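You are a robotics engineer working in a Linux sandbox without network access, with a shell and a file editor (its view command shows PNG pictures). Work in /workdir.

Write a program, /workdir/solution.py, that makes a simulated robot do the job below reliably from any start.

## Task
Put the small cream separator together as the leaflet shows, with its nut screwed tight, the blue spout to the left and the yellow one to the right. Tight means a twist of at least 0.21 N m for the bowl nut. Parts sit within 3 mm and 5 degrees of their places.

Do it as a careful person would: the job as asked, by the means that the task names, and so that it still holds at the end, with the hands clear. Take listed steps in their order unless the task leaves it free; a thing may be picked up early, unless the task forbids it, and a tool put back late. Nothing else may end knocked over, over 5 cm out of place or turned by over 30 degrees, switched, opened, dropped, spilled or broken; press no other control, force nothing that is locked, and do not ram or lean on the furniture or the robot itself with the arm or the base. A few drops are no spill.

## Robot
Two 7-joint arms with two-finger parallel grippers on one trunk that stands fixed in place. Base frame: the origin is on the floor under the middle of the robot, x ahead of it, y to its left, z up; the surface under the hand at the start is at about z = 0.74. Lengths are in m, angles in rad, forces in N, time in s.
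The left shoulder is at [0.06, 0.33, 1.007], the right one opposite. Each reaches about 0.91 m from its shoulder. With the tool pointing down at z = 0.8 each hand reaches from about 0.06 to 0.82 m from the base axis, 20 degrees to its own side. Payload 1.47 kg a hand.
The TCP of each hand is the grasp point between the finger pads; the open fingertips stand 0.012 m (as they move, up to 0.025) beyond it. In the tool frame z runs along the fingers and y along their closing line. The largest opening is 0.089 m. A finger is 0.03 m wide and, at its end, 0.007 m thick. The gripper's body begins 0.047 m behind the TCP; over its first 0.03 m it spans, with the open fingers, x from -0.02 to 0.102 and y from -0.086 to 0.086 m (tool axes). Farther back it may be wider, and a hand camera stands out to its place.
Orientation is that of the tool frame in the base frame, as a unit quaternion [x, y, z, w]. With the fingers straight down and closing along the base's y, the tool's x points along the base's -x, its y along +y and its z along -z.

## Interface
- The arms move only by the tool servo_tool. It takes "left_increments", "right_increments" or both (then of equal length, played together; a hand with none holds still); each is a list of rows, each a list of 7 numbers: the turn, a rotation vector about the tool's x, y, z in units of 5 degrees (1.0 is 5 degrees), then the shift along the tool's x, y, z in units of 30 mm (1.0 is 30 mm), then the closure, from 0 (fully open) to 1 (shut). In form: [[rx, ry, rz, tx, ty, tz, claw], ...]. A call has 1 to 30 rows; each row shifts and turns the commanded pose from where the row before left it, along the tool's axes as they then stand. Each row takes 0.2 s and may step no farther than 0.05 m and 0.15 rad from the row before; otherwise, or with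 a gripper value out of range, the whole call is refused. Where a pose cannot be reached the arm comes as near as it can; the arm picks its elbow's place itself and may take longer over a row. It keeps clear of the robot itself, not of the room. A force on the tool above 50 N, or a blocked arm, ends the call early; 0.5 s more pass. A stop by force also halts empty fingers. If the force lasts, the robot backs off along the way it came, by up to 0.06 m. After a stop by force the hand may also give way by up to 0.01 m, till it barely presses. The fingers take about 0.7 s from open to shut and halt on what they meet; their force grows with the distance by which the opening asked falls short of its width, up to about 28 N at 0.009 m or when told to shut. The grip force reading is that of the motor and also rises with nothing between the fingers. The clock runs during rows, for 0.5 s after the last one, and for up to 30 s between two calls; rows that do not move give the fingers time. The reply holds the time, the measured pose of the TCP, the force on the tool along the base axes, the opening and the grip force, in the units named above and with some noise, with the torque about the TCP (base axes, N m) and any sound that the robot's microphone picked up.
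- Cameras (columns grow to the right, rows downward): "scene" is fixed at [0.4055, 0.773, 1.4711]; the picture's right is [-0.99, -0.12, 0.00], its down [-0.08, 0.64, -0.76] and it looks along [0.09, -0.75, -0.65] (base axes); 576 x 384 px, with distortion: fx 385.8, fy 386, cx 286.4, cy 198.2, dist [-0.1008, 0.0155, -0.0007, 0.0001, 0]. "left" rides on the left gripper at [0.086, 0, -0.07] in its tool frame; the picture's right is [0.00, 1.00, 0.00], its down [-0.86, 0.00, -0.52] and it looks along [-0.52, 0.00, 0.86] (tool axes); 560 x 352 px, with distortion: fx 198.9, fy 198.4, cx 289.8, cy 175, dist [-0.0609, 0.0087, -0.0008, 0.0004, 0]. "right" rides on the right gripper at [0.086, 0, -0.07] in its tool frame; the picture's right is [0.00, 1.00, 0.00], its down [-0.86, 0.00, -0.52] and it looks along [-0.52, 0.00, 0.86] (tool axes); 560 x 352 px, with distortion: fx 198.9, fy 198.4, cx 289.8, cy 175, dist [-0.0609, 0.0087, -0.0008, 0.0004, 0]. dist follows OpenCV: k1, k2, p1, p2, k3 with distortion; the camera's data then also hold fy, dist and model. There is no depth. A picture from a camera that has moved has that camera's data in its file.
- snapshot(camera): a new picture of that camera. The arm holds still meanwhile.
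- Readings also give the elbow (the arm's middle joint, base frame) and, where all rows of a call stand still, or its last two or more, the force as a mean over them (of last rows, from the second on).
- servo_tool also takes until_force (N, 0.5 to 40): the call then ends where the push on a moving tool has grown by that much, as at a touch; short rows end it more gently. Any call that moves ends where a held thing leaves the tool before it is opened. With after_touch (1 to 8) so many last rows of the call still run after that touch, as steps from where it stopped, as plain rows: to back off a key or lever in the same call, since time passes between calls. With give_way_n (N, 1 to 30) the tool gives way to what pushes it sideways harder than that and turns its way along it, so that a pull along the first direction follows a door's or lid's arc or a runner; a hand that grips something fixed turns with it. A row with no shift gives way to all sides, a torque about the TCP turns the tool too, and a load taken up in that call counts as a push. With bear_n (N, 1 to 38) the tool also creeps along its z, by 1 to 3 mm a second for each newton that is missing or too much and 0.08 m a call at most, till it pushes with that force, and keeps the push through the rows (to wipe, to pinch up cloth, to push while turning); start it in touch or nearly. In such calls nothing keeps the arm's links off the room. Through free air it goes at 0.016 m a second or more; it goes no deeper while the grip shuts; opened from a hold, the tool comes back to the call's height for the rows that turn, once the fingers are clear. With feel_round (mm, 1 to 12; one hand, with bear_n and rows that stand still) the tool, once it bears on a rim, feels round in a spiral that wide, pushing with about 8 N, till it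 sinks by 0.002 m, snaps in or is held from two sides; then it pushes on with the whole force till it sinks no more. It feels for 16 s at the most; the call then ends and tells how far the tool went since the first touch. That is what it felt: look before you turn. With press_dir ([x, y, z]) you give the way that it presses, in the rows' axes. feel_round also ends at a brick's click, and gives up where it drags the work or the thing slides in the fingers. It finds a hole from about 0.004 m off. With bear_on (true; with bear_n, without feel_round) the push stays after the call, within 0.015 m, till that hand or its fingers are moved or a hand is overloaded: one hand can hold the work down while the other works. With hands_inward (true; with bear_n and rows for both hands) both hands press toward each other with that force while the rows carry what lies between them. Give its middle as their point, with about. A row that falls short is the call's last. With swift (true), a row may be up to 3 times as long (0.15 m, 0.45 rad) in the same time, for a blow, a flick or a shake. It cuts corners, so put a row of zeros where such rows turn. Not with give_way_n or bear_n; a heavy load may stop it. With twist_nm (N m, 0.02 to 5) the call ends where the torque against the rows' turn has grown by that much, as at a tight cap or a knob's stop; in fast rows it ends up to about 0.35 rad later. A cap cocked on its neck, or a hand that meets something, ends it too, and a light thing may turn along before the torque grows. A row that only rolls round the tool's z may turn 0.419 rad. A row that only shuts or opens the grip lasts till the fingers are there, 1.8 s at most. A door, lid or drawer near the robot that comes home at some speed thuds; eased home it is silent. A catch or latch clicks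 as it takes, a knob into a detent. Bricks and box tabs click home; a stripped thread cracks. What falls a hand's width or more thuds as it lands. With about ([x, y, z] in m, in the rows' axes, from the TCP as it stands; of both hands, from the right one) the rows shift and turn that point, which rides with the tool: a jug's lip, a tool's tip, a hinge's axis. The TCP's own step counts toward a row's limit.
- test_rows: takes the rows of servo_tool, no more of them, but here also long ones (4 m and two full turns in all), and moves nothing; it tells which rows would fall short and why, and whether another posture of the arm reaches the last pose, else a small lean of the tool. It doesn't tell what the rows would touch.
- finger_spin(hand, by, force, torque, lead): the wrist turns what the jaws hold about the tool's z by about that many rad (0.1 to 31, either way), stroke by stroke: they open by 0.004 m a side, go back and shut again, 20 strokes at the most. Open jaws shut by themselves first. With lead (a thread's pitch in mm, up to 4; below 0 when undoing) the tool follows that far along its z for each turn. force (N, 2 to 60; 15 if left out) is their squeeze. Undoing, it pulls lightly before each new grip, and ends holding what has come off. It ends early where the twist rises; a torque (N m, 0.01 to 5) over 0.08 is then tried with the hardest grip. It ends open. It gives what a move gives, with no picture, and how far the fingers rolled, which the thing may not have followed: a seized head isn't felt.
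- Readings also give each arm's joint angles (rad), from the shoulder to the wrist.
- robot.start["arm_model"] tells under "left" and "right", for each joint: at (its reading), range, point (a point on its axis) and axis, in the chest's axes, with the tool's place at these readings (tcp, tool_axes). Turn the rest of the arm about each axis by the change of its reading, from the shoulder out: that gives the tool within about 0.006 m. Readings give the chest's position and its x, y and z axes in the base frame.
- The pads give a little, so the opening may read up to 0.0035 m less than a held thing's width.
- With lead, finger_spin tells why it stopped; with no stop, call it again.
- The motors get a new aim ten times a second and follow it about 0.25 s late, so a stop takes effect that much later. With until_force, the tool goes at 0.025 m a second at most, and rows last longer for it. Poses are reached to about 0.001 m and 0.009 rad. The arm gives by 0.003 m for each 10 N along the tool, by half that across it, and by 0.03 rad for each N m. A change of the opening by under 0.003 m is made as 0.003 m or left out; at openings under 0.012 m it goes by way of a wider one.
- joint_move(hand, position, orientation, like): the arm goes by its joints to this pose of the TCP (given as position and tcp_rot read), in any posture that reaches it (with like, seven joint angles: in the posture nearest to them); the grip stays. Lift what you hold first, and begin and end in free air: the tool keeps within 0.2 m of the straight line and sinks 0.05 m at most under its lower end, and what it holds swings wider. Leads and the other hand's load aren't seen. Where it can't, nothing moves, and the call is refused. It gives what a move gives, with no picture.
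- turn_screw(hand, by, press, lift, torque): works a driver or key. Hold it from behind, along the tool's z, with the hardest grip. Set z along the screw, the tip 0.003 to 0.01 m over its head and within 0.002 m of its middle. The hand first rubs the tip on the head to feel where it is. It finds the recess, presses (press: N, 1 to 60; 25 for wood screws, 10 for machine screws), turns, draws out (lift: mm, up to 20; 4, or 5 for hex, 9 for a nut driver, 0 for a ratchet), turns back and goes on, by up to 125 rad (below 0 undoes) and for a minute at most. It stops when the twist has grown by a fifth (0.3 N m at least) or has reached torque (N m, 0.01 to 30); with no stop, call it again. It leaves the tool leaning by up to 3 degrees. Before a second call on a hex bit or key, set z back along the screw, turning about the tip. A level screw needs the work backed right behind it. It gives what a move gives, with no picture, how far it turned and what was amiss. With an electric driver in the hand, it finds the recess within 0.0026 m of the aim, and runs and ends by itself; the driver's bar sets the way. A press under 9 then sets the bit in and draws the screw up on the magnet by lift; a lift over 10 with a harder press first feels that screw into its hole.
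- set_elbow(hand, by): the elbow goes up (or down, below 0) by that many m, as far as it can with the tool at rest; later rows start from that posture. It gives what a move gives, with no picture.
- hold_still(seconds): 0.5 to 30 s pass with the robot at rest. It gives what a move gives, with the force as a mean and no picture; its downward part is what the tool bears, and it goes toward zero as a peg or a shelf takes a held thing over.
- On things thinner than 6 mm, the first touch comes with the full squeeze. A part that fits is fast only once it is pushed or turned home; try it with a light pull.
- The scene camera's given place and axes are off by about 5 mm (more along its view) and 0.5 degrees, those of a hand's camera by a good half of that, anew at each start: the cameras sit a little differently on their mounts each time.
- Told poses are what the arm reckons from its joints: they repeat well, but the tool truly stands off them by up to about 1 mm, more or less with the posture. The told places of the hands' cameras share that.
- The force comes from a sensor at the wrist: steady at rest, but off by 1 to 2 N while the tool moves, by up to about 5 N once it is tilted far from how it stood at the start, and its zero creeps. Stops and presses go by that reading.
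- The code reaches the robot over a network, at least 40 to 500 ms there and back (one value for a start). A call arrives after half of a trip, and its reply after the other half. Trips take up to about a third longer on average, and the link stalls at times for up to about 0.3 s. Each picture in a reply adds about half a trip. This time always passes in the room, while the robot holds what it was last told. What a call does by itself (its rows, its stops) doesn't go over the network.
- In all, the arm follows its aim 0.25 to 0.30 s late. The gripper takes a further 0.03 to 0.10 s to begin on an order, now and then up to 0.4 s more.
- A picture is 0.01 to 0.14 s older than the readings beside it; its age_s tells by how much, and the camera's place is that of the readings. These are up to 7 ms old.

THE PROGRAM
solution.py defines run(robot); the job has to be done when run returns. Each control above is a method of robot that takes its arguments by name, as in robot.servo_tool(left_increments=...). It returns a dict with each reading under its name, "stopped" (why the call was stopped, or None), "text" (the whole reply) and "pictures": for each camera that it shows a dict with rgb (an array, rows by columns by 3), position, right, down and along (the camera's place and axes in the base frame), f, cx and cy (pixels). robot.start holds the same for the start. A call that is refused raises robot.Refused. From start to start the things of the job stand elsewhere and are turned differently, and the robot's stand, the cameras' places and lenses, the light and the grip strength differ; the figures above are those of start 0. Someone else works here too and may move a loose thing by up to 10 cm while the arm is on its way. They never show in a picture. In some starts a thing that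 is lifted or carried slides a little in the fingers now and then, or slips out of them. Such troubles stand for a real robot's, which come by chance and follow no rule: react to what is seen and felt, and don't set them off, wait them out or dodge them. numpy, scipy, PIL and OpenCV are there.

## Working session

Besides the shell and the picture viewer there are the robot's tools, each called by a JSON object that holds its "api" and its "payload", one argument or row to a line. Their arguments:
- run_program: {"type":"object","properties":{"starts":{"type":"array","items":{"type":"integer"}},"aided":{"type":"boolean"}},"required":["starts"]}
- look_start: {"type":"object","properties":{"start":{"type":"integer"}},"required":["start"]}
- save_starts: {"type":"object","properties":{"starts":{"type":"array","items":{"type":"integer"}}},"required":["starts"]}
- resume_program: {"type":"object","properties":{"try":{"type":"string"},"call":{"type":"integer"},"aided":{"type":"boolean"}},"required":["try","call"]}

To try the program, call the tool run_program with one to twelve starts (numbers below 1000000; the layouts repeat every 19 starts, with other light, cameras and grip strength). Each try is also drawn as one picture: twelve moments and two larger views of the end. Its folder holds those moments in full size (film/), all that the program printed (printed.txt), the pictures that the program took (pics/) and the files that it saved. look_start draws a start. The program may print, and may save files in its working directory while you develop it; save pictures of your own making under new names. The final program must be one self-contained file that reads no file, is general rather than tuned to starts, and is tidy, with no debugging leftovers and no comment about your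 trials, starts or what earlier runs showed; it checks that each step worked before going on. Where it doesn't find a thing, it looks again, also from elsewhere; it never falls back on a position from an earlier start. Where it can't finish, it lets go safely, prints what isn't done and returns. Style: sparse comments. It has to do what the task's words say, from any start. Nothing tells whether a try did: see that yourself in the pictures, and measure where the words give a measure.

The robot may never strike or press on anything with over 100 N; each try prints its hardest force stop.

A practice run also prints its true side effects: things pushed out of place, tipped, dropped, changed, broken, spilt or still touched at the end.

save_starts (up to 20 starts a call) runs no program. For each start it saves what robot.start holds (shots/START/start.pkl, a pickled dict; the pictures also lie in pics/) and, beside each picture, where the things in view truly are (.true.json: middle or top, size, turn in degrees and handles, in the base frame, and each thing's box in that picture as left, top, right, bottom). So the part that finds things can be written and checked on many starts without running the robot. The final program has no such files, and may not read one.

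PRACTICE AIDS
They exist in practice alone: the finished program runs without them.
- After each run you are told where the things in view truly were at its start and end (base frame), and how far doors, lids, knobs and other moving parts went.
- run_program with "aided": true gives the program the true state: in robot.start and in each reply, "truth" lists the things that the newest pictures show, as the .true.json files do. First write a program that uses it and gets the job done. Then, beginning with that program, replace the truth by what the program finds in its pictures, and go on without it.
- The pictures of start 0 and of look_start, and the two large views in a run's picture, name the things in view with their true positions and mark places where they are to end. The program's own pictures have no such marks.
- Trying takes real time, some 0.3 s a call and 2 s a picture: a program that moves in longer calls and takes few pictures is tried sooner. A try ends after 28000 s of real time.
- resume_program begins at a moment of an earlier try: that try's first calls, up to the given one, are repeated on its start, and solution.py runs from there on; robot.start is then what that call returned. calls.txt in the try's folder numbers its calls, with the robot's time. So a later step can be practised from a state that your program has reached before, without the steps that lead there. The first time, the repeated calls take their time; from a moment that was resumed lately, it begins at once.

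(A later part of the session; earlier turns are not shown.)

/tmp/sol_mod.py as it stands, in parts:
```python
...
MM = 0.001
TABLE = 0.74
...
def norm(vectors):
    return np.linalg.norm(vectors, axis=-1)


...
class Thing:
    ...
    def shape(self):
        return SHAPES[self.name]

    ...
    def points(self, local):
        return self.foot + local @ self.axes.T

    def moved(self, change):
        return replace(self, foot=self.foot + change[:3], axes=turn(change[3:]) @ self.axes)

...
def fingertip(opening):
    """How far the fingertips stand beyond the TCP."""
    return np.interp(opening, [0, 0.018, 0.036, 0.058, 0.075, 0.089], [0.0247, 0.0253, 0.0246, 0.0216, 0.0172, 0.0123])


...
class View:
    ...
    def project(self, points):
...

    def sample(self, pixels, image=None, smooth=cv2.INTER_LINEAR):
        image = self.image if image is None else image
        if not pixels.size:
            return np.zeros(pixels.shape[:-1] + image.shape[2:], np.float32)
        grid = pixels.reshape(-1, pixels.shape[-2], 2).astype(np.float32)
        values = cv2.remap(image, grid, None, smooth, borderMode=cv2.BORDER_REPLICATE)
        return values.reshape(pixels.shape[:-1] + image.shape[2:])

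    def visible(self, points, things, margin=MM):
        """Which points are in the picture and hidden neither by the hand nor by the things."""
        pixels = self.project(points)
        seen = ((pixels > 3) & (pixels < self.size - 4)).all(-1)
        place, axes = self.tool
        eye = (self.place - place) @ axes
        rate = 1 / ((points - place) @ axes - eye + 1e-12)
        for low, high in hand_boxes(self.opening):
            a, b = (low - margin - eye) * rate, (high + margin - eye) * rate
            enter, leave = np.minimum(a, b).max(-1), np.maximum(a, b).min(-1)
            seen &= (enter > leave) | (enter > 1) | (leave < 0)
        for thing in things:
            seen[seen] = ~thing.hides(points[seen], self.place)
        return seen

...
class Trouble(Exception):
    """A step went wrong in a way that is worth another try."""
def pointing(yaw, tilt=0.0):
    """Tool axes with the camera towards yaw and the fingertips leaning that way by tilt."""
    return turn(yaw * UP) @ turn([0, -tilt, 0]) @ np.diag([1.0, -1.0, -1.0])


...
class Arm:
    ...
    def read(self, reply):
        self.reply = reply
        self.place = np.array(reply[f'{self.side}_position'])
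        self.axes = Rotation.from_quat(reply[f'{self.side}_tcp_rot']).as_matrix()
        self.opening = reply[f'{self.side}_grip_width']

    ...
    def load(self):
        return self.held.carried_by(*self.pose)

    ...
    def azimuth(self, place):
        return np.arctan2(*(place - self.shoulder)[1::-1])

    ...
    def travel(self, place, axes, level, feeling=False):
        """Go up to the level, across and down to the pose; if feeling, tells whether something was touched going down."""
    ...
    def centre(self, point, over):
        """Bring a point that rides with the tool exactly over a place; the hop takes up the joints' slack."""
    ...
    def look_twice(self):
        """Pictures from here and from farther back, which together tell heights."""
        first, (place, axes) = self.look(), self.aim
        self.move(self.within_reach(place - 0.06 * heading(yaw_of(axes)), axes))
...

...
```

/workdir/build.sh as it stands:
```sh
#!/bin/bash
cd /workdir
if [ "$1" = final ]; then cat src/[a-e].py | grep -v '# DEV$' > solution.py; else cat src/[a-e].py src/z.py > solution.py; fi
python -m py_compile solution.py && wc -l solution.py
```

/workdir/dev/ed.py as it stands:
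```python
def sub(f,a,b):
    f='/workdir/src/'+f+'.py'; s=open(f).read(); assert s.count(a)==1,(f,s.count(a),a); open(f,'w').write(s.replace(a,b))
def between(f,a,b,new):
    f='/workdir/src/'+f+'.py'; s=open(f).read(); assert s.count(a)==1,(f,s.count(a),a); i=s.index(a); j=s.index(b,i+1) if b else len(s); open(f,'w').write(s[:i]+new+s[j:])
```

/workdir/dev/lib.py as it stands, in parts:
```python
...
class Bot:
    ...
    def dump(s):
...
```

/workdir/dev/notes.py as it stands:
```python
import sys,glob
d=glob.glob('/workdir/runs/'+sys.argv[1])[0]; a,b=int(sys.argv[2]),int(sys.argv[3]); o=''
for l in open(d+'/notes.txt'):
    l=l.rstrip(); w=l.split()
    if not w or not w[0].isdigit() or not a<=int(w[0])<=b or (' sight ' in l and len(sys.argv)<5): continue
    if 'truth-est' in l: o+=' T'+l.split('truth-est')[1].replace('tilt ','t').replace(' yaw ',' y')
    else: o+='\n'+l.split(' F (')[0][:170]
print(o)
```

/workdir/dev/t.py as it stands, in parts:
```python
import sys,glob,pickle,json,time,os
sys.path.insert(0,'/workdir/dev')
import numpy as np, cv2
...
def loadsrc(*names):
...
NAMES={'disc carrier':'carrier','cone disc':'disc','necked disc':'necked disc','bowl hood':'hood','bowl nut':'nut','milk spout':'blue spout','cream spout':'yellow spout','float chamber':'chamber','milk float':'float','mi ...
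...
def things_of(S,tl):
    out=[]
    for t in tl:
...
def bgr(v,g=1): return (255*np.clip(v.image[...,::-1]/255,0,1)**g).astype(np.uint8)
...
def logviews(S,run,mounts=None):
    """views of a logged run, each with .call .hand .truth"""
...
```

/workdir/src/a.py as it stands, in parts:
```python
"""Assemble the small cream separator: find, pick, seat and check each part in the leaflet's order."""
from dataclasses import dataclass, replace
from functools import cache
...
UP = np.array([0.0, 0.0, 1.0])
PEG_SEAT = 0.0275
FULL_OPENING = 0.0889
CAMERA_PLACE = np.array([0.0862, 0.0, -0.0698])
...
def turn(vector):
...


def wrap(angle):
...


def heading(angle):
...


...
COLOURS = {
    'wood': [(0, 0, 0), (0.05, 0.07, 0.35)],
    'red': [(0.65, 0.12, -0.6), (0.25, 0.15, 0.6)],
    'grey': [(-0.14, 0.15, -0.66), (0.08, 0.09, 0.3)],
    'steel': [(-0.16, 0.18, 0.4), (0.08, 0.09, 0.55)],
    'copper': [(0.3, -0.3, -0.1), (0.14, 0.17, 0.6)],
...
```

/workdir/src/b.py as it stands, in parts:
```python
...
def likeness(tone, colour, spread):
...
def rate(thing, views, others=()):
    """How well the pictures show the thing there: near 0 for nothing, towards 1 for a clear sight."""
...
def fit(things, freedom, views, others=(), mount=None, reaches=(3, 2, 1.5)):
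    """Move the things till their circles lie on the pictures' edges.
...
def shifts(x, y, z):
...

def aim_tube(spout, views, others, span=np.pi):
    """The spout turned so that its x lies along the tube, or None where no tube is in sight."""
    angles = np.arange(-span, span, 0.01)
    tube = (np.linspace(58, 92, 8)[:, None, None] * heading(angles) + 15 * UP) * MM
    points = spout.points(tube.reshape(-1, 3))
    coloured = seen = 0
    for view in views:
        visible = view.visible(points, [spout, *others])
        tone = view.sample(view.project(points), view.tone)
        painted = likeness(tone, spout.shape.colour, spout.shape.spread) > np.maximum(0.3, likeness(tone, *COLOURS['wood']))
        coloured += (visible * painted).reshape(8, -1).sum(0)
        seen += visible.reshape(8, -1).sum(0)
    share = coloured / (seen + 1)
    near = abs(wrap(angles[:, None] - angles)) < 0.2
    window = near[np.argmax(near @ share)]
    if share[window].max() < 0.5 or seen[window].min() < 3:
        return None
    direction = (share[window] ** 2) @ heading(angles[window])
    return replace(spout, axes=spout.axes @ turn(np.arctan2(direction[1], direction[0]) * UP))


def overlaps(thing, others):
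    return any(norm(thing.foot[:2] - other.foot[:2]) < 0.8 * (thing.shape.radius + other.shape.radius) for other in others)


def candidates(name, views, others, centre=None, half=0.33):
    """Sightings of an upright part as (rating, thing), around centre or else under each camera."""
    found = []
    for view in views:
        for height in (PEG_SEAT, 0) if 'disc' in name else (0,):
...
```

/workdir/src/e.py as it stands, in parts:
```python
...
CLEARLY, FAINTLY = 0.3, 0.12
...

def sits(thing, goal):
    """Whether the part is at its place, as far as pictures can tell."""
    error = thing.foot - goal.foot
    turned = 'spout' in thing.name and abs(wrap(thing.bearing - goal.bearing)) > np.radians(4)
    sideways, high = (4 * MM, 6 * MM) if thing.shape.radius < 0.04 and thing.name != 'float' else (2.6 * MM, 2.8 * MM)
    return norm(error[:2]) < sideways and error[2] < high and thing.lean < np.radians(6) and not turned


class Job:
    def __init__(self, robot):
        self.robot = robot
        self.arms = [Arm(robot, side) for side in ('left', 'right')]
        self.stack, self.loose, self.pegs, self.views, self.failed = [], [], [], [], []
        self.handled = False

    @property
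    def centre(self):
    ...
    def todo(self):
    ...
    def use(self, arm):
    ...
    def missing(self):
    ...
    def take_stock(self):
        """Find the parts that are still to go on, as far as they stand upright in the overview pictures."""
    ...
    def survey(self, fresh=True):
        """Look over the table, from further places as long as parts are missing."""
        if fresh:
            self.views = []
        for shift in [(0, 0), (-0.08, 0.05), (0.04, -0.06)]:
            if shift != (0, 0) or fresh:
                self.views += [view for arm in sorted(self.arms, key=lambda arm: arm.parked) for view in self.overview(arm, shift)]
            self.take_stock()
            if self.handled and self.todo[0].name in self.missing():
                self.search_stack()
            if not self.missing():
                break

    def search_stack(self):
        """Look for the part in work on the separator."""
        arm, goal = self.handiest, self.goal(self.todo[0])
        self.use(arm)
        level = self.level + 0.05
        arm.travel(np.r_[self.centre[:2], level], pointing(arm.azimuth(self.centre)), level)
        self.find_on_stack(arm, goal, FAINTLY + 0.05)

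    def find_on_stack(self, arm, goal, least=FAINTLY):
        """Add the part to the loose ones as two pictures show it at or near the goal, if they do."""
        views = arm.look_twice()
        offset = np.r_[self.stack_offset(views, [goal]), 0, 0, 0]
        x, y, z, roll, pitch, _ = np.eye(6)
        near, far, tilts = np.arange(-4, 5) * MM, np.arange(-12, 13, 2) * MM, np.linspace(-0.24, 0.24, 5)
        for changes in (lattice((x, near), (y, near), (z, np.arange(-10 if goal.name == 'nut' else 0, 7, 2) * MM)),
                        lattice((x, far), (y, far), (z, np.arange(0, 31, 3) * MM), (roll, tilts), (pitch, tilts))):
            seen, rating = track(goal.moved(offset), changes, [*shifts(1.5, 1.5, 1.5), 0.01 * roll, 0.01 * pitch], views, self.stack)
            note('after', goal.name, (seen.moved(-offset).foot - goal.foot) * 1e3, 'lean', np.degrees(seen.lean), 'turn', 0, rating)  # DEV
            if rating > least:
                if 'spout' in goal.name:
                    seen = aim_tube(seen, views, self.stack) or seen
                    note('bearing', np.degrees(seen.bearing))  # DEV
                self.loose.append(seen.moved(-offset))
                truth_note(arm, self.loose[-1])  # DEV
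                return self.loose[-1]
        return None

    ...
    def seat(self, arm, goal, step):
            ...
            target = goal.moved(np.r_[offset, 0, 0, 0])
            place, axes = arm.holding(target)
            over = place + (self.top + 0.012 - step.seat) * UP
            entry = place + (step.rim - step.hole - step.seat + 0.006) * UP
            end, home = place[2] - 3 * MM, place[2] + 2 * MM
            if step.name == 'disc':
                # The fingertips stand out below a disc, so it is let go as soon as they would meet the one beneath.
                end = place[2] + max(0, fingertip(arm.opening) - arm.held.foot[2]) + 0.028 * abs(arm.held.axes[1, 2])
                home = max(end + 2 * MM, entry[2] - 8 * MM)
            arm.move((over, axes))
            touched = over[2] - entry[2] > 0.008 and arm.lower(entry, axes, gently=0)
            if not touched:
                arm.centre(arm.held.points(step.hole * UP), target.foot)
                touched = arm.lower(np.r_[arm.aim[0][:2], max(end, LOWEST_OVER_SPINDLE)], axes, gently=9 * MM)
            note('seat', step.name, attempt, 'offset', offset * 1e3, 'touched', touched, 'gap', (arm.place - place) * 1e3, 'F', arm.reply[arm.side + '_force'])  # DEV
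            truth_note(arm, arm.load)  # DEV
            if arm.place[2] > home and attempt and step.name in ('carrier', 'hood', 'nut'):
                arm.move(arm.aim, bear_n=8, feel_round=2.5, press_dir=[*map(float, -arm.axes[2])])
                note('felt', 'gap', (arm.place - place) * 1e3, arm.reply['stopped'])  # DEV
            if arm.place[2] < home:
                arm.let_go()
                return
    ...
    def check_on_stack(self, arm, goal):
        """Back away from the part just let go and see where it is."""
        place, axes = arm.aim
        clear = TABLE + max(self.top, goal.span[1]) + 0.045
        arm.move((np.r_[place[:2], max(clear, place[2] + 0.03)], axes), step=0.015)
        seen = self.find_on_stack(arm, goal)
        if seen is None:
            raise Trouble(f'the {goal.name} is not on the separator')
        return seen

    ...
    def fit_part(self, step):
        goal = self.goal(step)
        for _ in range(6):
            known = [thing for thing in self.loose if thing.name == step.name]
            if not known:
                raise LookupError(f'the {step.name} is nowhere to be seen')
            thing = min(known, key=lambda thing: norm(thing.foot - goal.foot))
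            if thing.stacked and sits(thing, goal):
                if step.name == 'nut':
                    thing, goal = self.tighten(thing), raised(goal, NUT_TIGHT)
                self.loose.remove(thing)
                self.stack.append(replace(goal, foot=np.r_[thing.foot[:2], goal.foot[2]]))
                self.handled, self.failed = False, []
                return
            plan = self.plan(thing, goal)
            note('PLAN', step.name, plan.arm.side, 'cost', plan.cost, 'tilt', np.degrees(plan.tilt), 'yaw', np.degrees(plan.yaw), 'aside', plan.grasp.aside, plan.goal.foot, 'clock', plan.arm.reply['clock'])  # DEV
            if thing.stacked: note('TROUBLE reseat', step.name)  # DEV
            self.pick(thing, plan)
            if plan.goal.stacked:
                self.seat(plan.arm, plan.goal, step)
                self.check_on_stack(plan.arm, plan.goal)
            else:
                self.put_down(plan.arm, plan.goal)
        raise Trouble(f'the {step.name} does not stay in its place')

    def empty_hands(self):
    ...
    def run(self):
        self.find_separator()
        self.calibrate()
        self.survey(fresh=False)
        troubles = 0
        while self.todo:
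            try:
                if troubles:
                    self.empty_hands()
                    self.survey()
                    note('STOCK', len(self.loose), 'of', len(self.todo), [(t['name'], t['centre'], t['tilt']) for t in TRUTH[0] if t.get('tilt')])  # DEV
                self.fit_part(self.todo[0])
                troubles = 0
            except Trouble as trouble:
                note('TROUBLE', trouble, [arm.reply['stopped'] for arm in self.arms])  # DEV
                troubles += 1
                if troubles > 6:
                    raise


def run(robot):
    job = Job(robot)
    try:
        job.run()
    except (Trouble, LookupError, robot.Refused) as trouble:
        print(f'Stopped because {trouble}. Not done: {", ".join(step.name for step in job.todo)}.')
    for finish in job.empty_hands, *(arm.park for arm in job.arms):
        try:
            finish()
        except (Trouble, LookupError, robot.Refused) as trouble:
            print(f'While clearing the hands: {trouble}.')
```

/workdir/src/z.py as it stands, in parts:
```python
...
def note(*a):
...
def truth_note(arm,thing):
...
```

```bash
cd /workdir && python dev/notes.py 018_start16 94 135; grep -h "seat carrier" -A1 runs/01[678]*/notes.txt | grep -v "^--" | cut -c1-150 | head -80
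```

```text
94 confirm carrier ([0.4231 0.2189 0.7400] [0.0 0.0 0.0] 0.000 0.408) T [-0.1 0.1 0.0] t0 y-16.0
96 down [-0.1 0.1 -0.6]
97 closed 0.020 0.019 d [-0.1 0.2 -0.0]
102 inspect [0.1 0.2 48.3] change [0.1 0.2 -0.3] rot [-0.0 -0.2 0.0] 0.230 T [-0.4 -0.1 -0.2] t0 y-15.0
104 seat carrier 0 offset [0.2 0.3 0.0] touched True gap [0.6 0.0 0.6] T [0.1 0.0 -0.6] t0 y-14.0
111 after carrier [0.3 0.3 -0.0] lean 0.400 turn 0 0.229 T [0.6 0.1 0.0] t0 y-14.0
111 PLAN disc left cost 0.030 tilt 0.000 yaw 0.000 aside 0.000 [0.5 0.1 0.8] clock 263.8
115 confirm disc ([0.5725 0.3002 0.7675] [-0.6 0.3 0.0] 0.000 0.648) T [0.5 -0.2 0.1] t0 y-86.0
117 down [-0.4 -0.0 -0.7]
118 closed 0.055 0.055 d [-0.4 0.3 -0.4]
123 inspect [-0.1 0.1 18.4] change [-0.5 0.1 0.3] rot [0.7 -0.1 0.0] 0.574 T [0.4 0.1 0.0] t0 y-96.0
126 seat disc 0 offset [-0.1 0.1 0.0] touched False gap [-0.9 -0.7 6.5] T [1.0 0.0 0.1] t0 y-96.0
133 after disc [0.4 -0.4 -0.0] lean 0.013 turn 0 0.404 T [-0.4 -0.3 -0.4] t0 y-97.0
133 PLAN disc left cost 0.047 tilt 0.000 yaw 10.0 aside 0.000 [0.5 0.1 0.8] clock 299.0
113 seat carrier 0 offset [0.3 0.6 0.2] touched True gap [-0.0 0.5 20.0] F (0.300 -1.3 -0.200)
113       truth-est [-0.4 -1.0 -0.2] tilt 0 yaw -33.0
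118 seat carrier 1 offset [0.1 0.4 0.1] touched True gap [0.4 0.8 -0.0] F (-0.200 -0.300 0.300)
118       truth-est [-0.8 -1.0 -0.1] tilt 0 yaw -33.0
59 seat carrier 0 offset [-0.3 0.4 0.0] touched True gap [0.4 0.9 -0.0] F (0.000 0.100 0.300)
59       truth-est [0.2 -0.7 -0.0] tilt 0 yaw 4.0
60 seat carrier 0 offset [0.5 -0.0 0.3] touched True gap [0.1 -0.1 -0.1] F (-0.200 -0.200 0.200)
60       truth-est [-0.8 0.4 -0.2] tilt 0 yaw 52.0
57 seat carrier 0 offset [0.2 0.7 0.5] touched True gap [0.0 -0.1 -0.8] F (-0.100 0.100 0.600)
57       truth-est [-0.4 0.1 0.3] tilt 0 yaw -104.0
84 seat carrier 0 offset [-0.3 0.6 0.0] touched True gap [-0.4 -0.2 0.1] F (0.000 -0.800 0.700)
84       truth-est [0.3 0.1 -0.1] tilt 0 yaw -13.0
57 seat carrier 0 offset [-0.4 0.8 0.0] touched True gap [0.2 0.0 -0.2] F (0.100 0.300 -0.100)
57       truth-est [0.9 -0.6 0.2] tilt 0 yaw 121.0
58 seat carrier 0 offset [0.1 0.1 0.0] touched True gap [0.1 -0.5 0.3] F (-0.300 0.700 0.000)
58       truth-est [-0.3 0.3 -0.3] tilt 0 yaw 2.0
58 seat carrier 0 offset [-0.4 -0.0 0.0] touched True gap [-0.3 0.1 0.2] F (0.300 -0.200 0.300)
58       truth-est [0.4 -0.3 -0.2] tilt 0 yaw 64.0
57 seat carrier 0 offset [-0.3 -0.1 0.0] touched True gap [0.3 0.1 0.7] F (-0.400 0.100 0.500)
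57       truth-est [1.3 0.1 -0.7] tilt 0 yaw -112.0
58 seat carrier 0 offset [-0.3 -0.1 0.0] touched True gap [-0.0 -0.1 0.1] F (0.200 -0.100 0.500)
58       truth-est [0.1 0.6 -0.1] tilt 0 yaw -17.0
58 seat carrier 0 offset [-0.5 -0.3 0.0] touched True gap [-0.5 -0.0 -0.9] F (0.700 -0.100 1.0)
58       truth-est [1.0 -0.1 0.9] tilt 0 yaw -13.0
57 seat carrier 0 offset [-0.3 0.3 0.0] touched True gap [0.3 0.2 0.2] F (-0.300 -0.300 0.100)
57       truth-est [0.8 0.1 -0.2] tilt 0 yaw 132.0
59 seat carrier 0 offset [-0.3 -0.0 0.0] touched True gap [-0.3 0.2 -0.6] F (-0.400 0.000 0.600)
59       truth-est [0.6 -0.0 0.6] tilt 0 yaw -171.0
57 seat carrier 0 offset [-0.2 0.3 0.0] touched True gap [-0.3 -0.1 0.2] F (0.100 0.700 0.300)
57       truth-est [0.2 -0.0 -0.2] tilt 0 yaw -173.0
60 seat carrier 0 offset [-0.3 0.2 0.0] touched True gap [-0.1 0.4 0.2] F (-0.100 -0.200 0.300)
60       truth-est [0.4 -0.0 -0.2] tilt 0 yaw 152.0
121 seat carrier 0 offset [0.2 0.2 0.0] touched True gap [0.0 -0.3 -0.3] F (-0.300 -0.300 0.400)
121       truth-est [0.8 0.0 0.3] tilt 0 yaw -9.0
59 seat carrier 0 offset [-0.4 0.2 0.0] touched True gap [0.3 0.0 0.5] F (-0.300 0.300 0.600)
59       truth-est [1.5 -0.1 -0.5] tilt 0 yaw -112.0
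104 seat carrier 0 offset [0.2 0.3 0.0] touched True gap [0.6 0.0 0.6] F (-0.700 -0.200 0.400)
104       truth-est [0.1 0.0 -0.6] tilt 0 yaw -14.0
55 seat carrier 0 offset [1.3 1.0 0.0] touched True gap [0.2 -0.1 0.3] F (-0.300 -0.300 0.800)
55       truth-est [-1.2 -0.4 -0.3] tilt 0 yaw 156.0
56 seat carrier 0 offset [0.2 0.2 0.0] touched True gap [-0.3 0.9 0.4] F (-0.300 -0.400 0.600)
56       truth-est [0.2 -0.8 -0.4] tilt 0 yaw 178.0
58 seat carrier 0 offset [-0.3 -0.1 0.0] touched True gap [-0.3 0.5 -0.3] F (0.300 -0.100 0.200)
58       truth-est [1.1 0.1 0.3] tilt 0 yaw -20.0
56 seat carrier 0 offset [0.2 0.0 0.0] touched True gap [0.1 0.4 0.5] F (-0.200 0.300 0.300)
56       truth-est [-0.3 -0.2 -0.5] tilt 0 yaw 4.0
57 seat carrier 0 offset [-0.0 -0.2 0.0] touched True gap [0.4 0.0 71.9] F (-1.4 0.300 0.500)
57       truth-est [0.5 -0.6 0.1] tilt 0 yaw 52.0
65 seat carrier 1 offset [-0.2 0.2 0.0] touched True gap [0.3 -0.4 0.3] F (-1.4 0.000 1.4)
65       truth-est [0.7 0.5 -0.3] tilt 0 yaw 52.0
60 seat carrier 0 offset [0.2 0.1 0.0] touched True gap [0.2 -0.1 -0.1] F (0.000 -0.100 0.100)
60       truth-est [0.6 0.5 0.1] tilt 0 yaw -13.0
75 seat carrier 0 offset [-0.4 0.1 0.0] touched True gap [-0.2 -1.0 0.3] F (-0.100 0.300 0.300)
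75       truth-est [0.4 0.7 -0.3] tilt 0 yaw -117.0
59 seat carrier 0 offset [-0.3 -0.1 0.0] touched True gap [-0.2 -0.6 -0.3] F (-0.400 0.200 0.900)
59       truth-est [0.5 0.1 0.3] tilt 1 yaw -171.0
59 seat carrier 0 offset [-0.1 0.0 0.0] touched True gap [0.4 0.3 0.2] F (-0.400 -0.200 0.400)
59       truth-est [0.7 0.2 -0.2] tilt 0 yaw 152.0
57 seat carrier 0 offset [-0.1 0.3 0.0] touched True gap [-0.3 0.1 46.0] F (-0.400 -0.500 -0.200)
57       truth-est [1.4 -0.4 1.0] tilt 1 yaw -18.0
65 seat carrier 1 offset [-0.1 0.1 0.0] touched True gap [-1.0 -0.3 29.8] F (-0.500 -0.600 -0.100)
65       truth-est [1.0 0.2 1.2] tilt 1 yaw -18.0
```

View /workdir/start0/pics/000_scene.png

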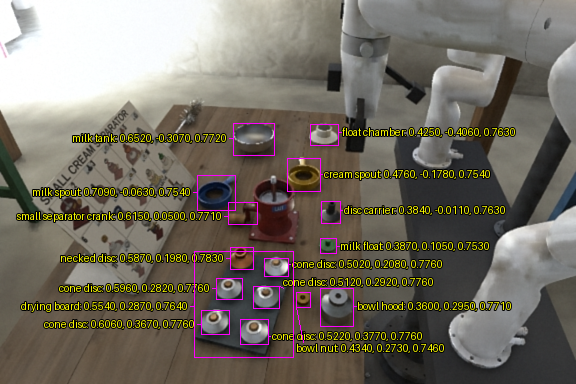

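```bash
cd /workdir && rm -rf src_bak2 && cp -r src src_bak2 && cat > /tmp/e1.py <<'EOF'
import sys; sys.path.insert(0,'/workdir/dev')
from ed import *
between('b','    def sample(self','    def visible(','''    def sample(self, pixels, image=None, smooth=cv2.INTER_LINEAR):
        image, count = self.image if image is None else image, pixels.size // 2
        grid = np.zeros((count // 1024 + 1, 1024, 2), np.float32)
        grid.reshape(-1, 2)[:count] = pixels.reshape(-1, 2)
        values = cv2.remap(image, grid, None, smooth, borderMode=cv2.BORDER_REPLICATE)
        return values.reshape(-1, image.shape[2])[:count].reshape(pixels.shape[:-1] + image.shape[2:])

''')
sub('e','''                home = max(end + 2 * MM, entry[2] - 8 * MM)
''','''                home = max(end + 2 * MM, entry[2] - 8 * MM)
            elif step.name == 'float':
                # There is no room to open the fingers inside the chamber's neck.
                end = TABLE + step.rim + fingertip(arm.opening) + MM
                home = end + 3 * MM
''')
EOF
python /tmp/e1.py && cat > /tmp/tube1.py <<'EOF'
import sys; sys.path.insert(0,'/workdir/dev')
from t import *
S=loadsrc(*'abcde')
ims=[]
for run in ['018_start21','018_start3']:
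    V=logviews(S,run)
    for name in ['blue spout','yellow spout']:
        c=[]
        for v in V:
            for t in things_of(S,v.truth or []):
                if t.name==name and abs(t.height)<0.002:
                    p=t.points(np.array([[0.075,0,0.015]]))
                    if v.visible(p,[])[0]: c.append((S.norm(p[0]-v.place),v,t))
        c.sort(key=lambda x:x[0])
        for d,v,t in c[:2]:
            p=t.points(np.array([0.075,0,0.015]))
            im=cv2.resize(bgr(v,0.8),None,fx=6,fy=6,interpolation=cv2.INTER_CUBIC)
            for r in (0.05,0.06,0.07,0.08,0.09,0.097):
              for y in (-0.008,0,0.008):
                q=v.project(t.points(np.array([[r,y,0.015]])))[0]
                cv2.circle(im,tuple(np.round((q+.5)*6-.5).astype(int)),2,(255,0,255),-1)
            cc=v.project(p[None])[0]; w=70; x=int(np.clip(cc[0]-w/2,0,560-w)); y=int(np.clip(cc[1]-w/2,0,352-w))
            ims.append(im[y*6:(y+w)*6,x*6:(x+w)*6])
cv2.imwrite('/tmp/o.png',grid(ims,4))
EOF
python /tmp/tube1.py
```

```text
(no output)
```

View /tmp/o.png

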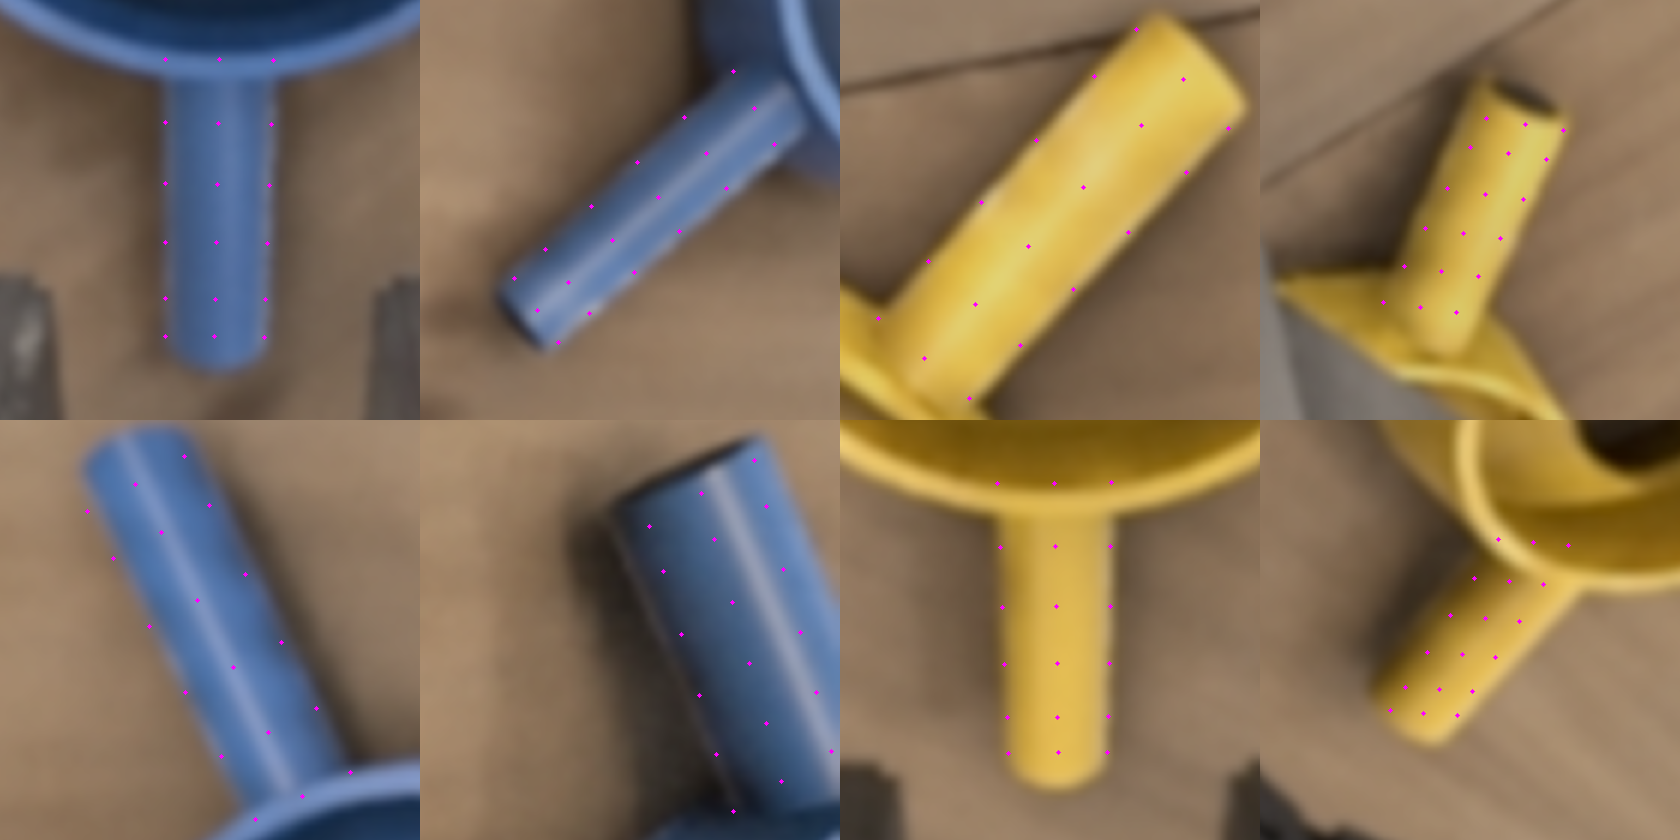

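```bash
cd /workdir && cat > /tmp/e2.py <<'EOF'
import sys; sys.path.insert(0,'/workdir/dev')
from ed import *
between('b','def aim_tube(','def overlaps(','''def aim_tube(spout, views, others, span=np.pi):
    """The spout turned so that its x lies along the tube, or None where no tube is in sight."""
    angles = np.arange(-span, span, 0.005)
    along = heading(angles) @ spout.axes.T
    axis = spout.points(15 * MM * UP) + np.linspace(56, 96, 9)[:, None, None] * MM * along
    coloured = edges = seen = 0
    for view in views:
        visible = view.visible(axis, [spout, *others], margin=6 * MM)
        side = np.cross(along, axis - view.place)
        side *= TUBE_RADIUS / norm(side)[..., None]
        for k in -1, 1:
            pixels = view.project(axis + k * side)
            dx, dy = np.moveaxis(view.project(axis + k * side + 1e-4 * along) - pixels, -1, 0)
            edge = (view.sample(pixels, view.field) * np.dstack([dy * dy - dx * dx, -2 * dx * dy])).sum(-1) / (dx * dx + dy * dy + 1e-12)
            edges += (visible * edge).sum(0)
            tone = view.sample(view.project(axis + 0.5 * k * side), view.tone)
            painted = likeness(tone, spout.shape.colour, spout.shape.spread) > np.maximum(0.2, likeness(tone, *COLOURS['wood']))
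            coloured += (visible * painted).sum(0)
        seen += 2 * visible.sum(0)
    score = np.maximum(edges, 0) * coloured / (seen + 4) ** 2
    best = np.argmax(score)
    if score[best] < 0.15:
        return None
    weights = np.maximum(score - 0.6 * score[best], 0) * (abs(wrap(angles - angles[best])) < 0.1)
    x, y, _ = weights @ heading(angles)
    return replace(spout, axes=spout.axes @ turn(np.arctan2(y, x) * UP))


''')
sub('a',"FULL_OPENING =","TUBE_RADIUS = 0.008\nFULL_OPENING =")
EOF
python /tmp/e2.py && cat > dev/tubetest.py <<'EOF'
import sys; sys.path.insert(0,'/workdir/dev')
from t import *
from multiprocessing import Pool
S=loadsrc(*'abcde')
old={}; exec(open('/workdir/src_bak2/a.py').read()+open('/workdir/src_bak2/b.py').read(),old) if 0 else None
src=open('/workdir/src_bak2/b.py').read(); i=src.index('def aim_tube'); exec(src[i:src.index('def overlaps')].replace('aim_tube','aim_old'),S.__dict__)
def job(run):
    V=logviews(S,run); out=[]
    for v in V:
        T=things_of(S,v.truth or []); raw=[t for t in (v.truth or []) if t['name'] in NAMES]
        for t,r in zip(T,raw):
            if 'spout' in t.name and r.get('tilt',0)<3:
                if S.norm(t.foot-v.place)>0.33: continue
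                others=[o for o in T if o is not t]
                t2=S.fit([t],[S.shifts(1,1,1)],[v],others)[0]
                if S.rate(t2,[v],others)<0.15: continue
                kind='table' if t.height<0.01 else 'stack' if t.height<0.145 else 'hand'
                span=0.5 if kind=='hand' else np.pi
                a=S.aim_tube(t2,[v],others,span); b=S.aim_old(t2,[v],others,span)
                f=lambda x: np.nan if x is None else np.degrees(S.wrap(x.bearing-t.bearing))
                out.append((run,v.call,t.name,kind,f(a),f(b)))
    return out
if __name__=='__main__':
    runs=[os.path.basename(d) for d in sorted(glob.glob('/workdir/runs/01[78]_*'))]
    R=sum(Pool(6).map(job,runs),[])
    for n in('blue spout','yellow spout'):
        for k in('table','hand','stack'):
            e=np.array([r[4:] for r in R if r[2]==n and r[3]==k])
            print(n,k,len(e),'none',np.isnan(e).sum(0),'p50,90,99 new',np.nanpercentile(abs(e[:,0]),[50,90,99]).round(1),'old',np.nanpercentile(abs(e[:,1]),[50,90,99]).round(1))
    print([(r[0],r[1],r[2][0],r[3],round(r[4],1),round(r[5],1)) for r in R if abs(r[4])>2.5])
EOF
nproc; time python dev/tubetest.py
```

```text
Shell command timed out.
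Tool interaction exceeded 880.0 seconds.
```

```bash

```

```text
(no output)
```

```bash
cd /workdir && pkill -f tubetest; nproc; free -g; df -h /workdir | tail -1; grep -c TUBE_RADIUS src/a.py src/b.py
```

```text
2
               total        used        free      shared  buff/cache   available
Mem:               3           0           3           0           0           3
Swap:              0           0           0
/dev/vda        252G  3.9G   78G   5% /
src/a.py:1
src/b.py:1
```

```bash
cd /workdir && sed -i 's/R=sum(Pool(6).map(job,runs),\[\])/R=sum(map(job,runs),[])/' dev/tubetest.py && time timeout 500 python dev/tubetest.py
```

```text
blue spout table 319 none [147 154] p50,90,99 new [0.4 0.8 1.1] old [0.4 1.2 1.6]
blue spout hand 22 none [6 9] p50,90,99 new [0.3 0.5 1.1] old [0.3 0.7 0.9]
blue spout stack 80 none [22 25] p50,90,99 new [0.3 0.7 0.8] old [0.4 0.7 1.1]
yellow spout table 160 none [37 38] p50,90,99 new [ 0.5  0.8 12.1] old [0.6 1.5 4.7]
yellow spout hand 22 none [ 7 18] p50,90,99 new [0.4 0.6 0.7] old [1.2 3.6 4.3]
yellow spout stack 91 none [24 43] p50,90,99 new [0.5 1.1 1.4] old [  0.8   3.  120.6]
[('017_start5', 298, 'y', 'table', np.float64(-12.9), nan), ('018_start21', 19, 'y', 'table', np.float64(9.4), np.float64(0.7)), ('018_start3', 46, 'y', 'table', np.float64(-17.4), np.float64(-1.2)), ('018_start3', 200, 'b', 'table', np.float64(4.1), nan)]
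real	3m12.944s
user	3m4.390s
sys	0m8.075s
```

```bash
cd /workdir && python - <<'EOF'
import sys; sys.path.insert(0,'/workdir/dev')
from ed import *
sub('b',"    if score[best] < 0.15:\n","    DBG[:] = [score[best], seen[best], seen[abs(wrap(angles - angles[best])) < 0.15].min()]  # DEV\n    if score[best] < 0.15:\n")
sub('b',"def aim_tube(","DBG = []  # DEV\ndef aim_tube(")
s=open('/workdir/dev/tubetest.py').read()
s=s.replace("f(a),f(b)))","f(a),f(b),*S.DBG))").replace("r[4:] for","r[4:6] for")
s=s.replace("    print([(r[0]","    pickle.dump(R,open('/tmp/tube.pkl','wb'))\n    print([(r[0]")
open('/workdir/dev/tubetest.py','w').write(s)
EOF
timeout 500 python dev/tubetest.py >/dev/null; python - <<'EOF'
import pickle,numpy as np
R=pickle.load(open('/tmp/tube.pkl','rb'))
for r in R:
    if abs(r[4])>1.5: print(r[:4],np.round(r[4:],2))
for k in('table','hand','stack'):
  for n in 'by':
    a=np.array([r[6:] for r in R if r[3]==k and r[2][0]==n and abs(r[4])<=1.5]); print(k,n,len(a),np.percentile(a,[0,3,10,50],axis=0).T.round(2).tolist())
print([(r[0],r[1],r[2][0],r[3],round(float(r[6]),2),int(r[7])) for r in R if np.isnan(r[4]) and r[3]!='table'])
EOF
```

```text
('017_start10', 45, 'yellow spout', 'table') [2.22 1.76 0.27 6.   6.  ]
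('017_start10', 72, 'yellow spout', 'table') [1.98 1.74 0.27 6.   4.  ]
('017_start5', 298, 'yellow spout', 'table') [-12.89    nan   0.19   6.     4.  ]
('018_start21', 19, 'yellow spout', 'table') [9.39 0.72 0.22 6.   6.  ]
('018_start3', 46, 'yellow spout', 'table') [-17.37  -1.21   0.24   8.     6.  ]
('018_start3', 200, 'blue spout', 'table') [ 4.08   nan  0.23 18.   14.  ]
table b 171 [[0.23, 0.38, 0.44, 0.56], [6.0, 10.0, 14.0, 18.0], [2.0, 4.0, 8.0, 18.0]]
table y 118 [[0.2, 0.32, 0.54, 0.6], [8.0, 16.0, 16.0, 16.0], [0.0, 12.0, 16.0, 16.0]]
hand b 16 [[0.18, 0.19, 0.28, 0.54], [12.0, 12.9, 14.0, 18.0], [0.0, 0.0, 0.0, 18.0]]
hand y 15 [[0.16, 0.17, 0.18, 0.27], [12.0, 12.84, 14.0, 14.0], [0.0, 0.0, 0.0, 0.0]]
stack b 58 [[0.17, 0.26, 0.45, 0.57], [4.0, 7.42, 13.4, 18.0], [0.0, 3.42, 4.0, 15.0]]
stack y 67 [[0.23, 0.25, 0.27, 0.46], [6.0, 6.0, 8.0, 16.0], [0.0, 0.0, 0.0, 8.0]]
[('017_start10', 301, 'b', 'stack', 0.08, 4), ('017_start11', 299, 'y', 'stack', 0.06, 18), ('017_start12', 270, 'b', 'stack', 0.0, 8), ('017_start12', 270, 'y', 'hand', 0.07, 16), ('017_start12', 292, 'y', 'stack', 0.06, 18), ('017_start13', 297, 'b', 'stack', 0.0, 6), ('017_start15', 279, 'b', 'stack', 0.0, 8), ('017_start4', 282, 'b', 'stack', 0.0, 6), ('017_start5', 306, 'b', 'hand', 0.0, 0), ('017_start5', 313, 'b', 'stack', 0.02, 2), ('017_start5', 317, 'b', 'stack', 0.03, 18), ('017_start5', 325, 'b', 'stack', 0.0, 6), ('017_start5', 332, 'b', 'stack', 0.0, 12), ('017_start5', 344, 'y', 'stack', 0.13, 4), ('017_start6', 281, 'b', 'stack', 0.0, 0), ('017_start7', 271, 'y', 'hand', 0.0, 0), ('017_start7', 280, 'y', 'stack', 0.01, 18), ('017_start8', 319, 'b', 'hand', 0.11, 16), ('017_start8', 340, 'b', 'stack', 0.0, 6), ('017_start8', 340, 'y', 'hand', 0.14, 14), ('018_start14', 314, 'b',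 'stack', 0.0, 8), ('018_start14', 339, 'y', 'stack', 0.06, 4), ('018_start16', 356, 'b', 'hand', 0.01, 8), ('018_start16', 379, 'b', 'stack', 0.0, 8), ('018_start16', 401, 'y', 'stack', 0.08, 18), ('018_start17', 285, 'b', 'hand', 0.14, 12), ('018_start17', 307, 'b', 'stack', 0.0, 8), ('018_start18', 311, 'b', 'stack', 0.0, 8), ('018_start18', 311, 'y', 'hand', 0.12, 14), ('018_start18', 399, 'y', 'stack', 0.05, 2), ('018_start18', 414, 'y', 'stack', 0.05, 18), ('018_start18', 419, 'y', 'stack', 0.06, 18), ('018_start18', 424, 'y', 'stack', 0.09, 18), ('018_start18', 432, 'y', 'stack', 0.09, 18), ('018_start18', 524, 'y', 'stack', 0.06, 18), ('018_start18', 530, 'y', 'stack', 0.05, 18), ('018_start18', 535, 'y', 'stack', 0.06, 18), ('018_start18', 541, 'y', 'stack', 0.07, 18), ('018_start18', 655, 'y', 'stack', 0.09, 18), ('018_start18', 660, 'y', 'stack', 0.08, 18), ('018_start18', 665, 'y', 'stack', 0.08, 18), ('018_start18', 672, 'y', 'stack', 0.08, 18), ('018_start19', 358, 'b', 'stack', 0.0, 6), ('018_start19', 381, 'y', 'stack', 0.09, 12), ('018_start20', 292, 'b', 'hand', 0.0, 0), ('018_start20', 299, 'b', 'stack', 0.0, 18), ('018_start20', 314, 'b', 'stack', 0.0, 6), ('018_start20', 322, 'b', 'stack', 0.0, 12), ('018_start21', 354, 'y', 'stack', 0.14, 6), ('018_start23', 314, 'y', 'hand', 0.0, 0), ('018_start23', 321, 'y', 'stack', 0.01, 18), ('018_start23', 324, 'y', 'stack', 0.08, 8), ('018_start3', 327, 'b', 'stack', 0.0, 8), ('018_start3', 327, 'y', 'hand', 0.13, 16), ('018_start3', 352, 'y', 'stack', 0.06, 18), ('018_start6', 338, 'b', 'stack', 0.0, 0), ('018_start8', 306, 'b', 'hand', 0.12, 16), ('018_start8', 329, 'b', 'stack', 0.0, 8), ('018_start8', 329, 'y', 'hand', 0.13, 14)]
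```

```bash
cd /workdir && python - <<'EOF'
import sys; sys.path.insert(0,'/workdir/dev')
from ed import *
sub('b',"    DBG[:] = [score[best], seen[best], seen[abs(wrap(angles - angles[best])) < 0.15].min()]  # DEV\n    if score[best] < 0.15:\n","    if score[best] < 0.25:\n")
sub('b',"DBG = []  # DEV\ndef aim_tube(","def aim_tube(")
sub('e',"> np.radians(4)","> np.radians(3)")
EOF
cat dev/slips.py; timeout 400 python dev/slips.py '01[5678]*'
```

```text
import sys,glob,pickle,numpy as np
np.set_printoptions(precision=3,suppress=True)
sys.path.insert(0,'/workdir/dev')
for pat in sys.argv[1:]:
  for d in sorted(glob.glob('/workdir/runs/'+pat)):
    N=open(d+'/notes.txt').read().split('\n')
    ev=[int(l.split()[0]) for l in N if 'TROUBLE the part slipped' in l]
    if not ev: continue
    st,L=pickle.load(open(d+'/log.pkl','rb')); K=pickle.load(open(d+'/kept.pkl','rb'))
    for c in ev:
        k=[k for k in K if k[0]<=c and k[1]=='held'][-1]; h=k[2]; r0=L[k[0]-1][2]; r=L[c-1][2]
        p0,p=np.array(r0[h+'_position']),np.array(r[h+'_position'])
        nxt=[l for l in N if 'STOCK' in l and int(l.split()[0])>c][:1]
        print(d[-11:],c,k[3][0],'aside',k[4]['aside'],'pick#',K.index(k),'dt %.1f'%(r['clock']-r0['clock']),'from',p0,'moved',p-p0,'thud' if 'thud' in r['text'] else '',nxt)
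/016_start0 75 carrier aside 0.0 pick# 0 dt 3.9 from [ 0.363 -0.09   0.789] moved [0.    0.    0.052]  []
/016_start0 434 tank aside -0.0625 pick# 14 dt 8.0 from [ 0.651 -0.37   0.812] moved [-0.054  0.157  0.217] thud []
017_start10 50 carrier aside 0.0 pick# 0 dt 3.9 from [0.396 0.065 0.788] moved [ 0.001 -0.001  0.186] thud ['67 STOCK 14 of 14 ()']
017_start10 299 yellow spout aside 0.0 pick# 11 dt 4.1 from [ 0.425 -0.081  0.77 ] moved [-0.     0.     0.188] thud ['316 STOCK 4 of 4 ((cream spout (0.578 -0.088 0.754) 180))']
017_start13 210 nut aside 0.0 pick# 8 dt 3.6 from [0.511 0.246 0.768] moved [-0.001  0.     0.138]  ['228 STOCK 6 of 6 ()']
017_start13 313 chamber aside 0.0 pick# 12 dt 2.2 from [ 0.532 -0.231  0.785] moved [-0.001 -0.001  0.07 ]  ['331 STOCK 3 of 3 ()']
017_start15 298 chamber aside 0.0 pick# 11 dt 4.9 from [ 0.531 -0.425  0.787] moved [0.022 0.087 0.187] thud ['315 STOCK 3 of 3 ()']
017_start15 362 tank aside -0.0625 pick# 14 dt 2.4 from [ 0.656 -0.552  0.813] moved [ 0.    -0.001  0.075]  ['380 STOCK 1 of 1 ()']
/017_start5 276 blue spout aside 0.0463 pick# 9 dt 4.5 from [ 0.703 -0.137  0.785] moved [-0.007  0.008  0.186] thud ['293 STOCK 5 of 5 ()']
```

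```bash
cd /workdir && cat > /tmp/e3.py <<'EOF'
import sys; sys.path.insert(0,'/workdir/dev')
from ed import *
between('e','def sits(','class Job','''def sits(thing, goal):
    """Whether the part is at its place, as far as pictures can tell."""
    error = thing.foot - goal.foot
    if thing.name == 'float':
        return norm(error[:2]) < 5 * MM and error[2] < 0.012
    turned = 'spout' in thing.name and abs(wrap(thing.bearing - goal.bearing)) > np.radians(3)
    sideways, high = (4 * MM, 6 * MM) if thing.shape.radius < 0.04 else (2.6 * MM, 2.8 * MM)
    return norm(error[:2]) < sideways and error[2] < high and thing.lean < np.radians(6) and not turned


''')
sub('e','''            if self.handled and self.todo[0].name in self.missing():
                self.search_stack()
''','''            if self.handled:
                self.review_stack()
''')
between('e','    def search_stack(','    def find_on_stack','''    def review_stack(self):
        """See whether the part in work lies on the separator, or else whether it has moved the one beneath."""
        arm, goal, top = self.handiest, self.goal(self.todo[0]), self.stack[-1]
        lost, exposed = goal.name in self.missing(), 'spout' in top.name or top.name == 'chamber'
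        if not lost and not exposed:
            return
        self.use(arm)
        level = self.level + 0.05
        arm.travel(np.r_[self.centre[:2], level], pointing(arm.azimuth(self.centre)), level)
        views = arm.look_twice()
        seen = lost and self.find_on_stack(goal, views, FAINTLY + 0.05)
        if seen and (goal.name != 'disc' or seen.height > goal.height - 2.7 * MM):
            self.loose.append(seen)
        elif exposed:
            self.stack.pop()
            goal = self.goal(self.todo[0])
            seen = self.find_on_stack(goal, views)
            if not seen:
                self.take_stock()
            elif not sits(seen, goal):
                self.loose.append(seen)
            if goal.name in self.missing():
                self.stack.append(top)

''')
between('e','    def find_on_stack(','        offset = ','''    def find_on_stack(self, goal, views, least=FAINTLY):
        """The part as the pictures show it at or near the goal, or None."""
''')
between('e','''                self.loose.append(seen.moved(-offset))''','        return None','''                truth_note(None, seen.moved(-offset))  # DEV
                return seen.moved(-offset)
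''')
sub('e','''        seen = self.find_on_stack(arm, goal)
        if seen is None:
            raise Trouble(f'the {goal.name} is not on the separator')
''','''        seen = self.find_on_stack(goal, arm.look_twice())
        if seen is None:
            raise Trouble(f'the {goal.name} is not on the separator')
        self.loose.append(seen)
''')
sub('e',"raise LookupError(f'the {step.name} is nowhere to be seen')","raise Trouble(f'the {step.name} is nowhere to be seen')")
between('e','''        troubles = 0
        while''','def run(robot)','''        troubles, unsure = Counter(), False
        while self.todo:
            try:
                if unsure:
                    self.empty_hands()
                    self.survey()
                    note('STOCK', len(self.loose), 'of', len(self.todo), [(t['name'], t['centre'], t['tilt']) for t in TRUTH[0] if t.get('tilt')])  # DEV
                unsure = False
                self.fit_part(self.todo[0])
            except Trouble as trouble:
                note('TROUBLE', trouble, [arm.reply['stopped'] for arm in self.arms])  # DEV
                unsure = True
                troubles[str(trouble), len(self.stack)] += 1
                if max(troubles.values()) > 4 or troubles.total() > 20:
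                    raise


''')
sub('a',"from dataclasses","from collections import Counter\nfrom dataclasses")
between('e','def run(robot)','','''def run(robot):
    job = Job(robot)
    try:
        job.run()
    except Exception as trouble:
        if not isinstance(trouble, Trouble): note(traceback.format_exc())  # DEV
        print(f'Stopped because {trouble}. Not done: {", ".join(step.name for step in job.todo)}.')
    for finish in job.empty_hands, *(arm.park for arm in job.arms):
        try:
            finish()
        except (Trouble, LookupError, robot.Refused) as trouble:
            print(f'While clearing the hands: {trouble}.')
''')
EOF
python /tmp/e3.py && ./build.sh && python --version
```

```text
1311 solution.py
Python 3.13.15
```

```bash
cd /workdir && python - <<'EOF'
import sys; sys.path.insert(0,'/workdir/dev')
from ed import *
sub('e',"            seen = self.find_on_stack(goal, views)\n","            seen = self.find_on_stack(goal, views, 2 * FAINTLY)\n")
EOF
./build.sh
```

```text
1311 solution.py
```

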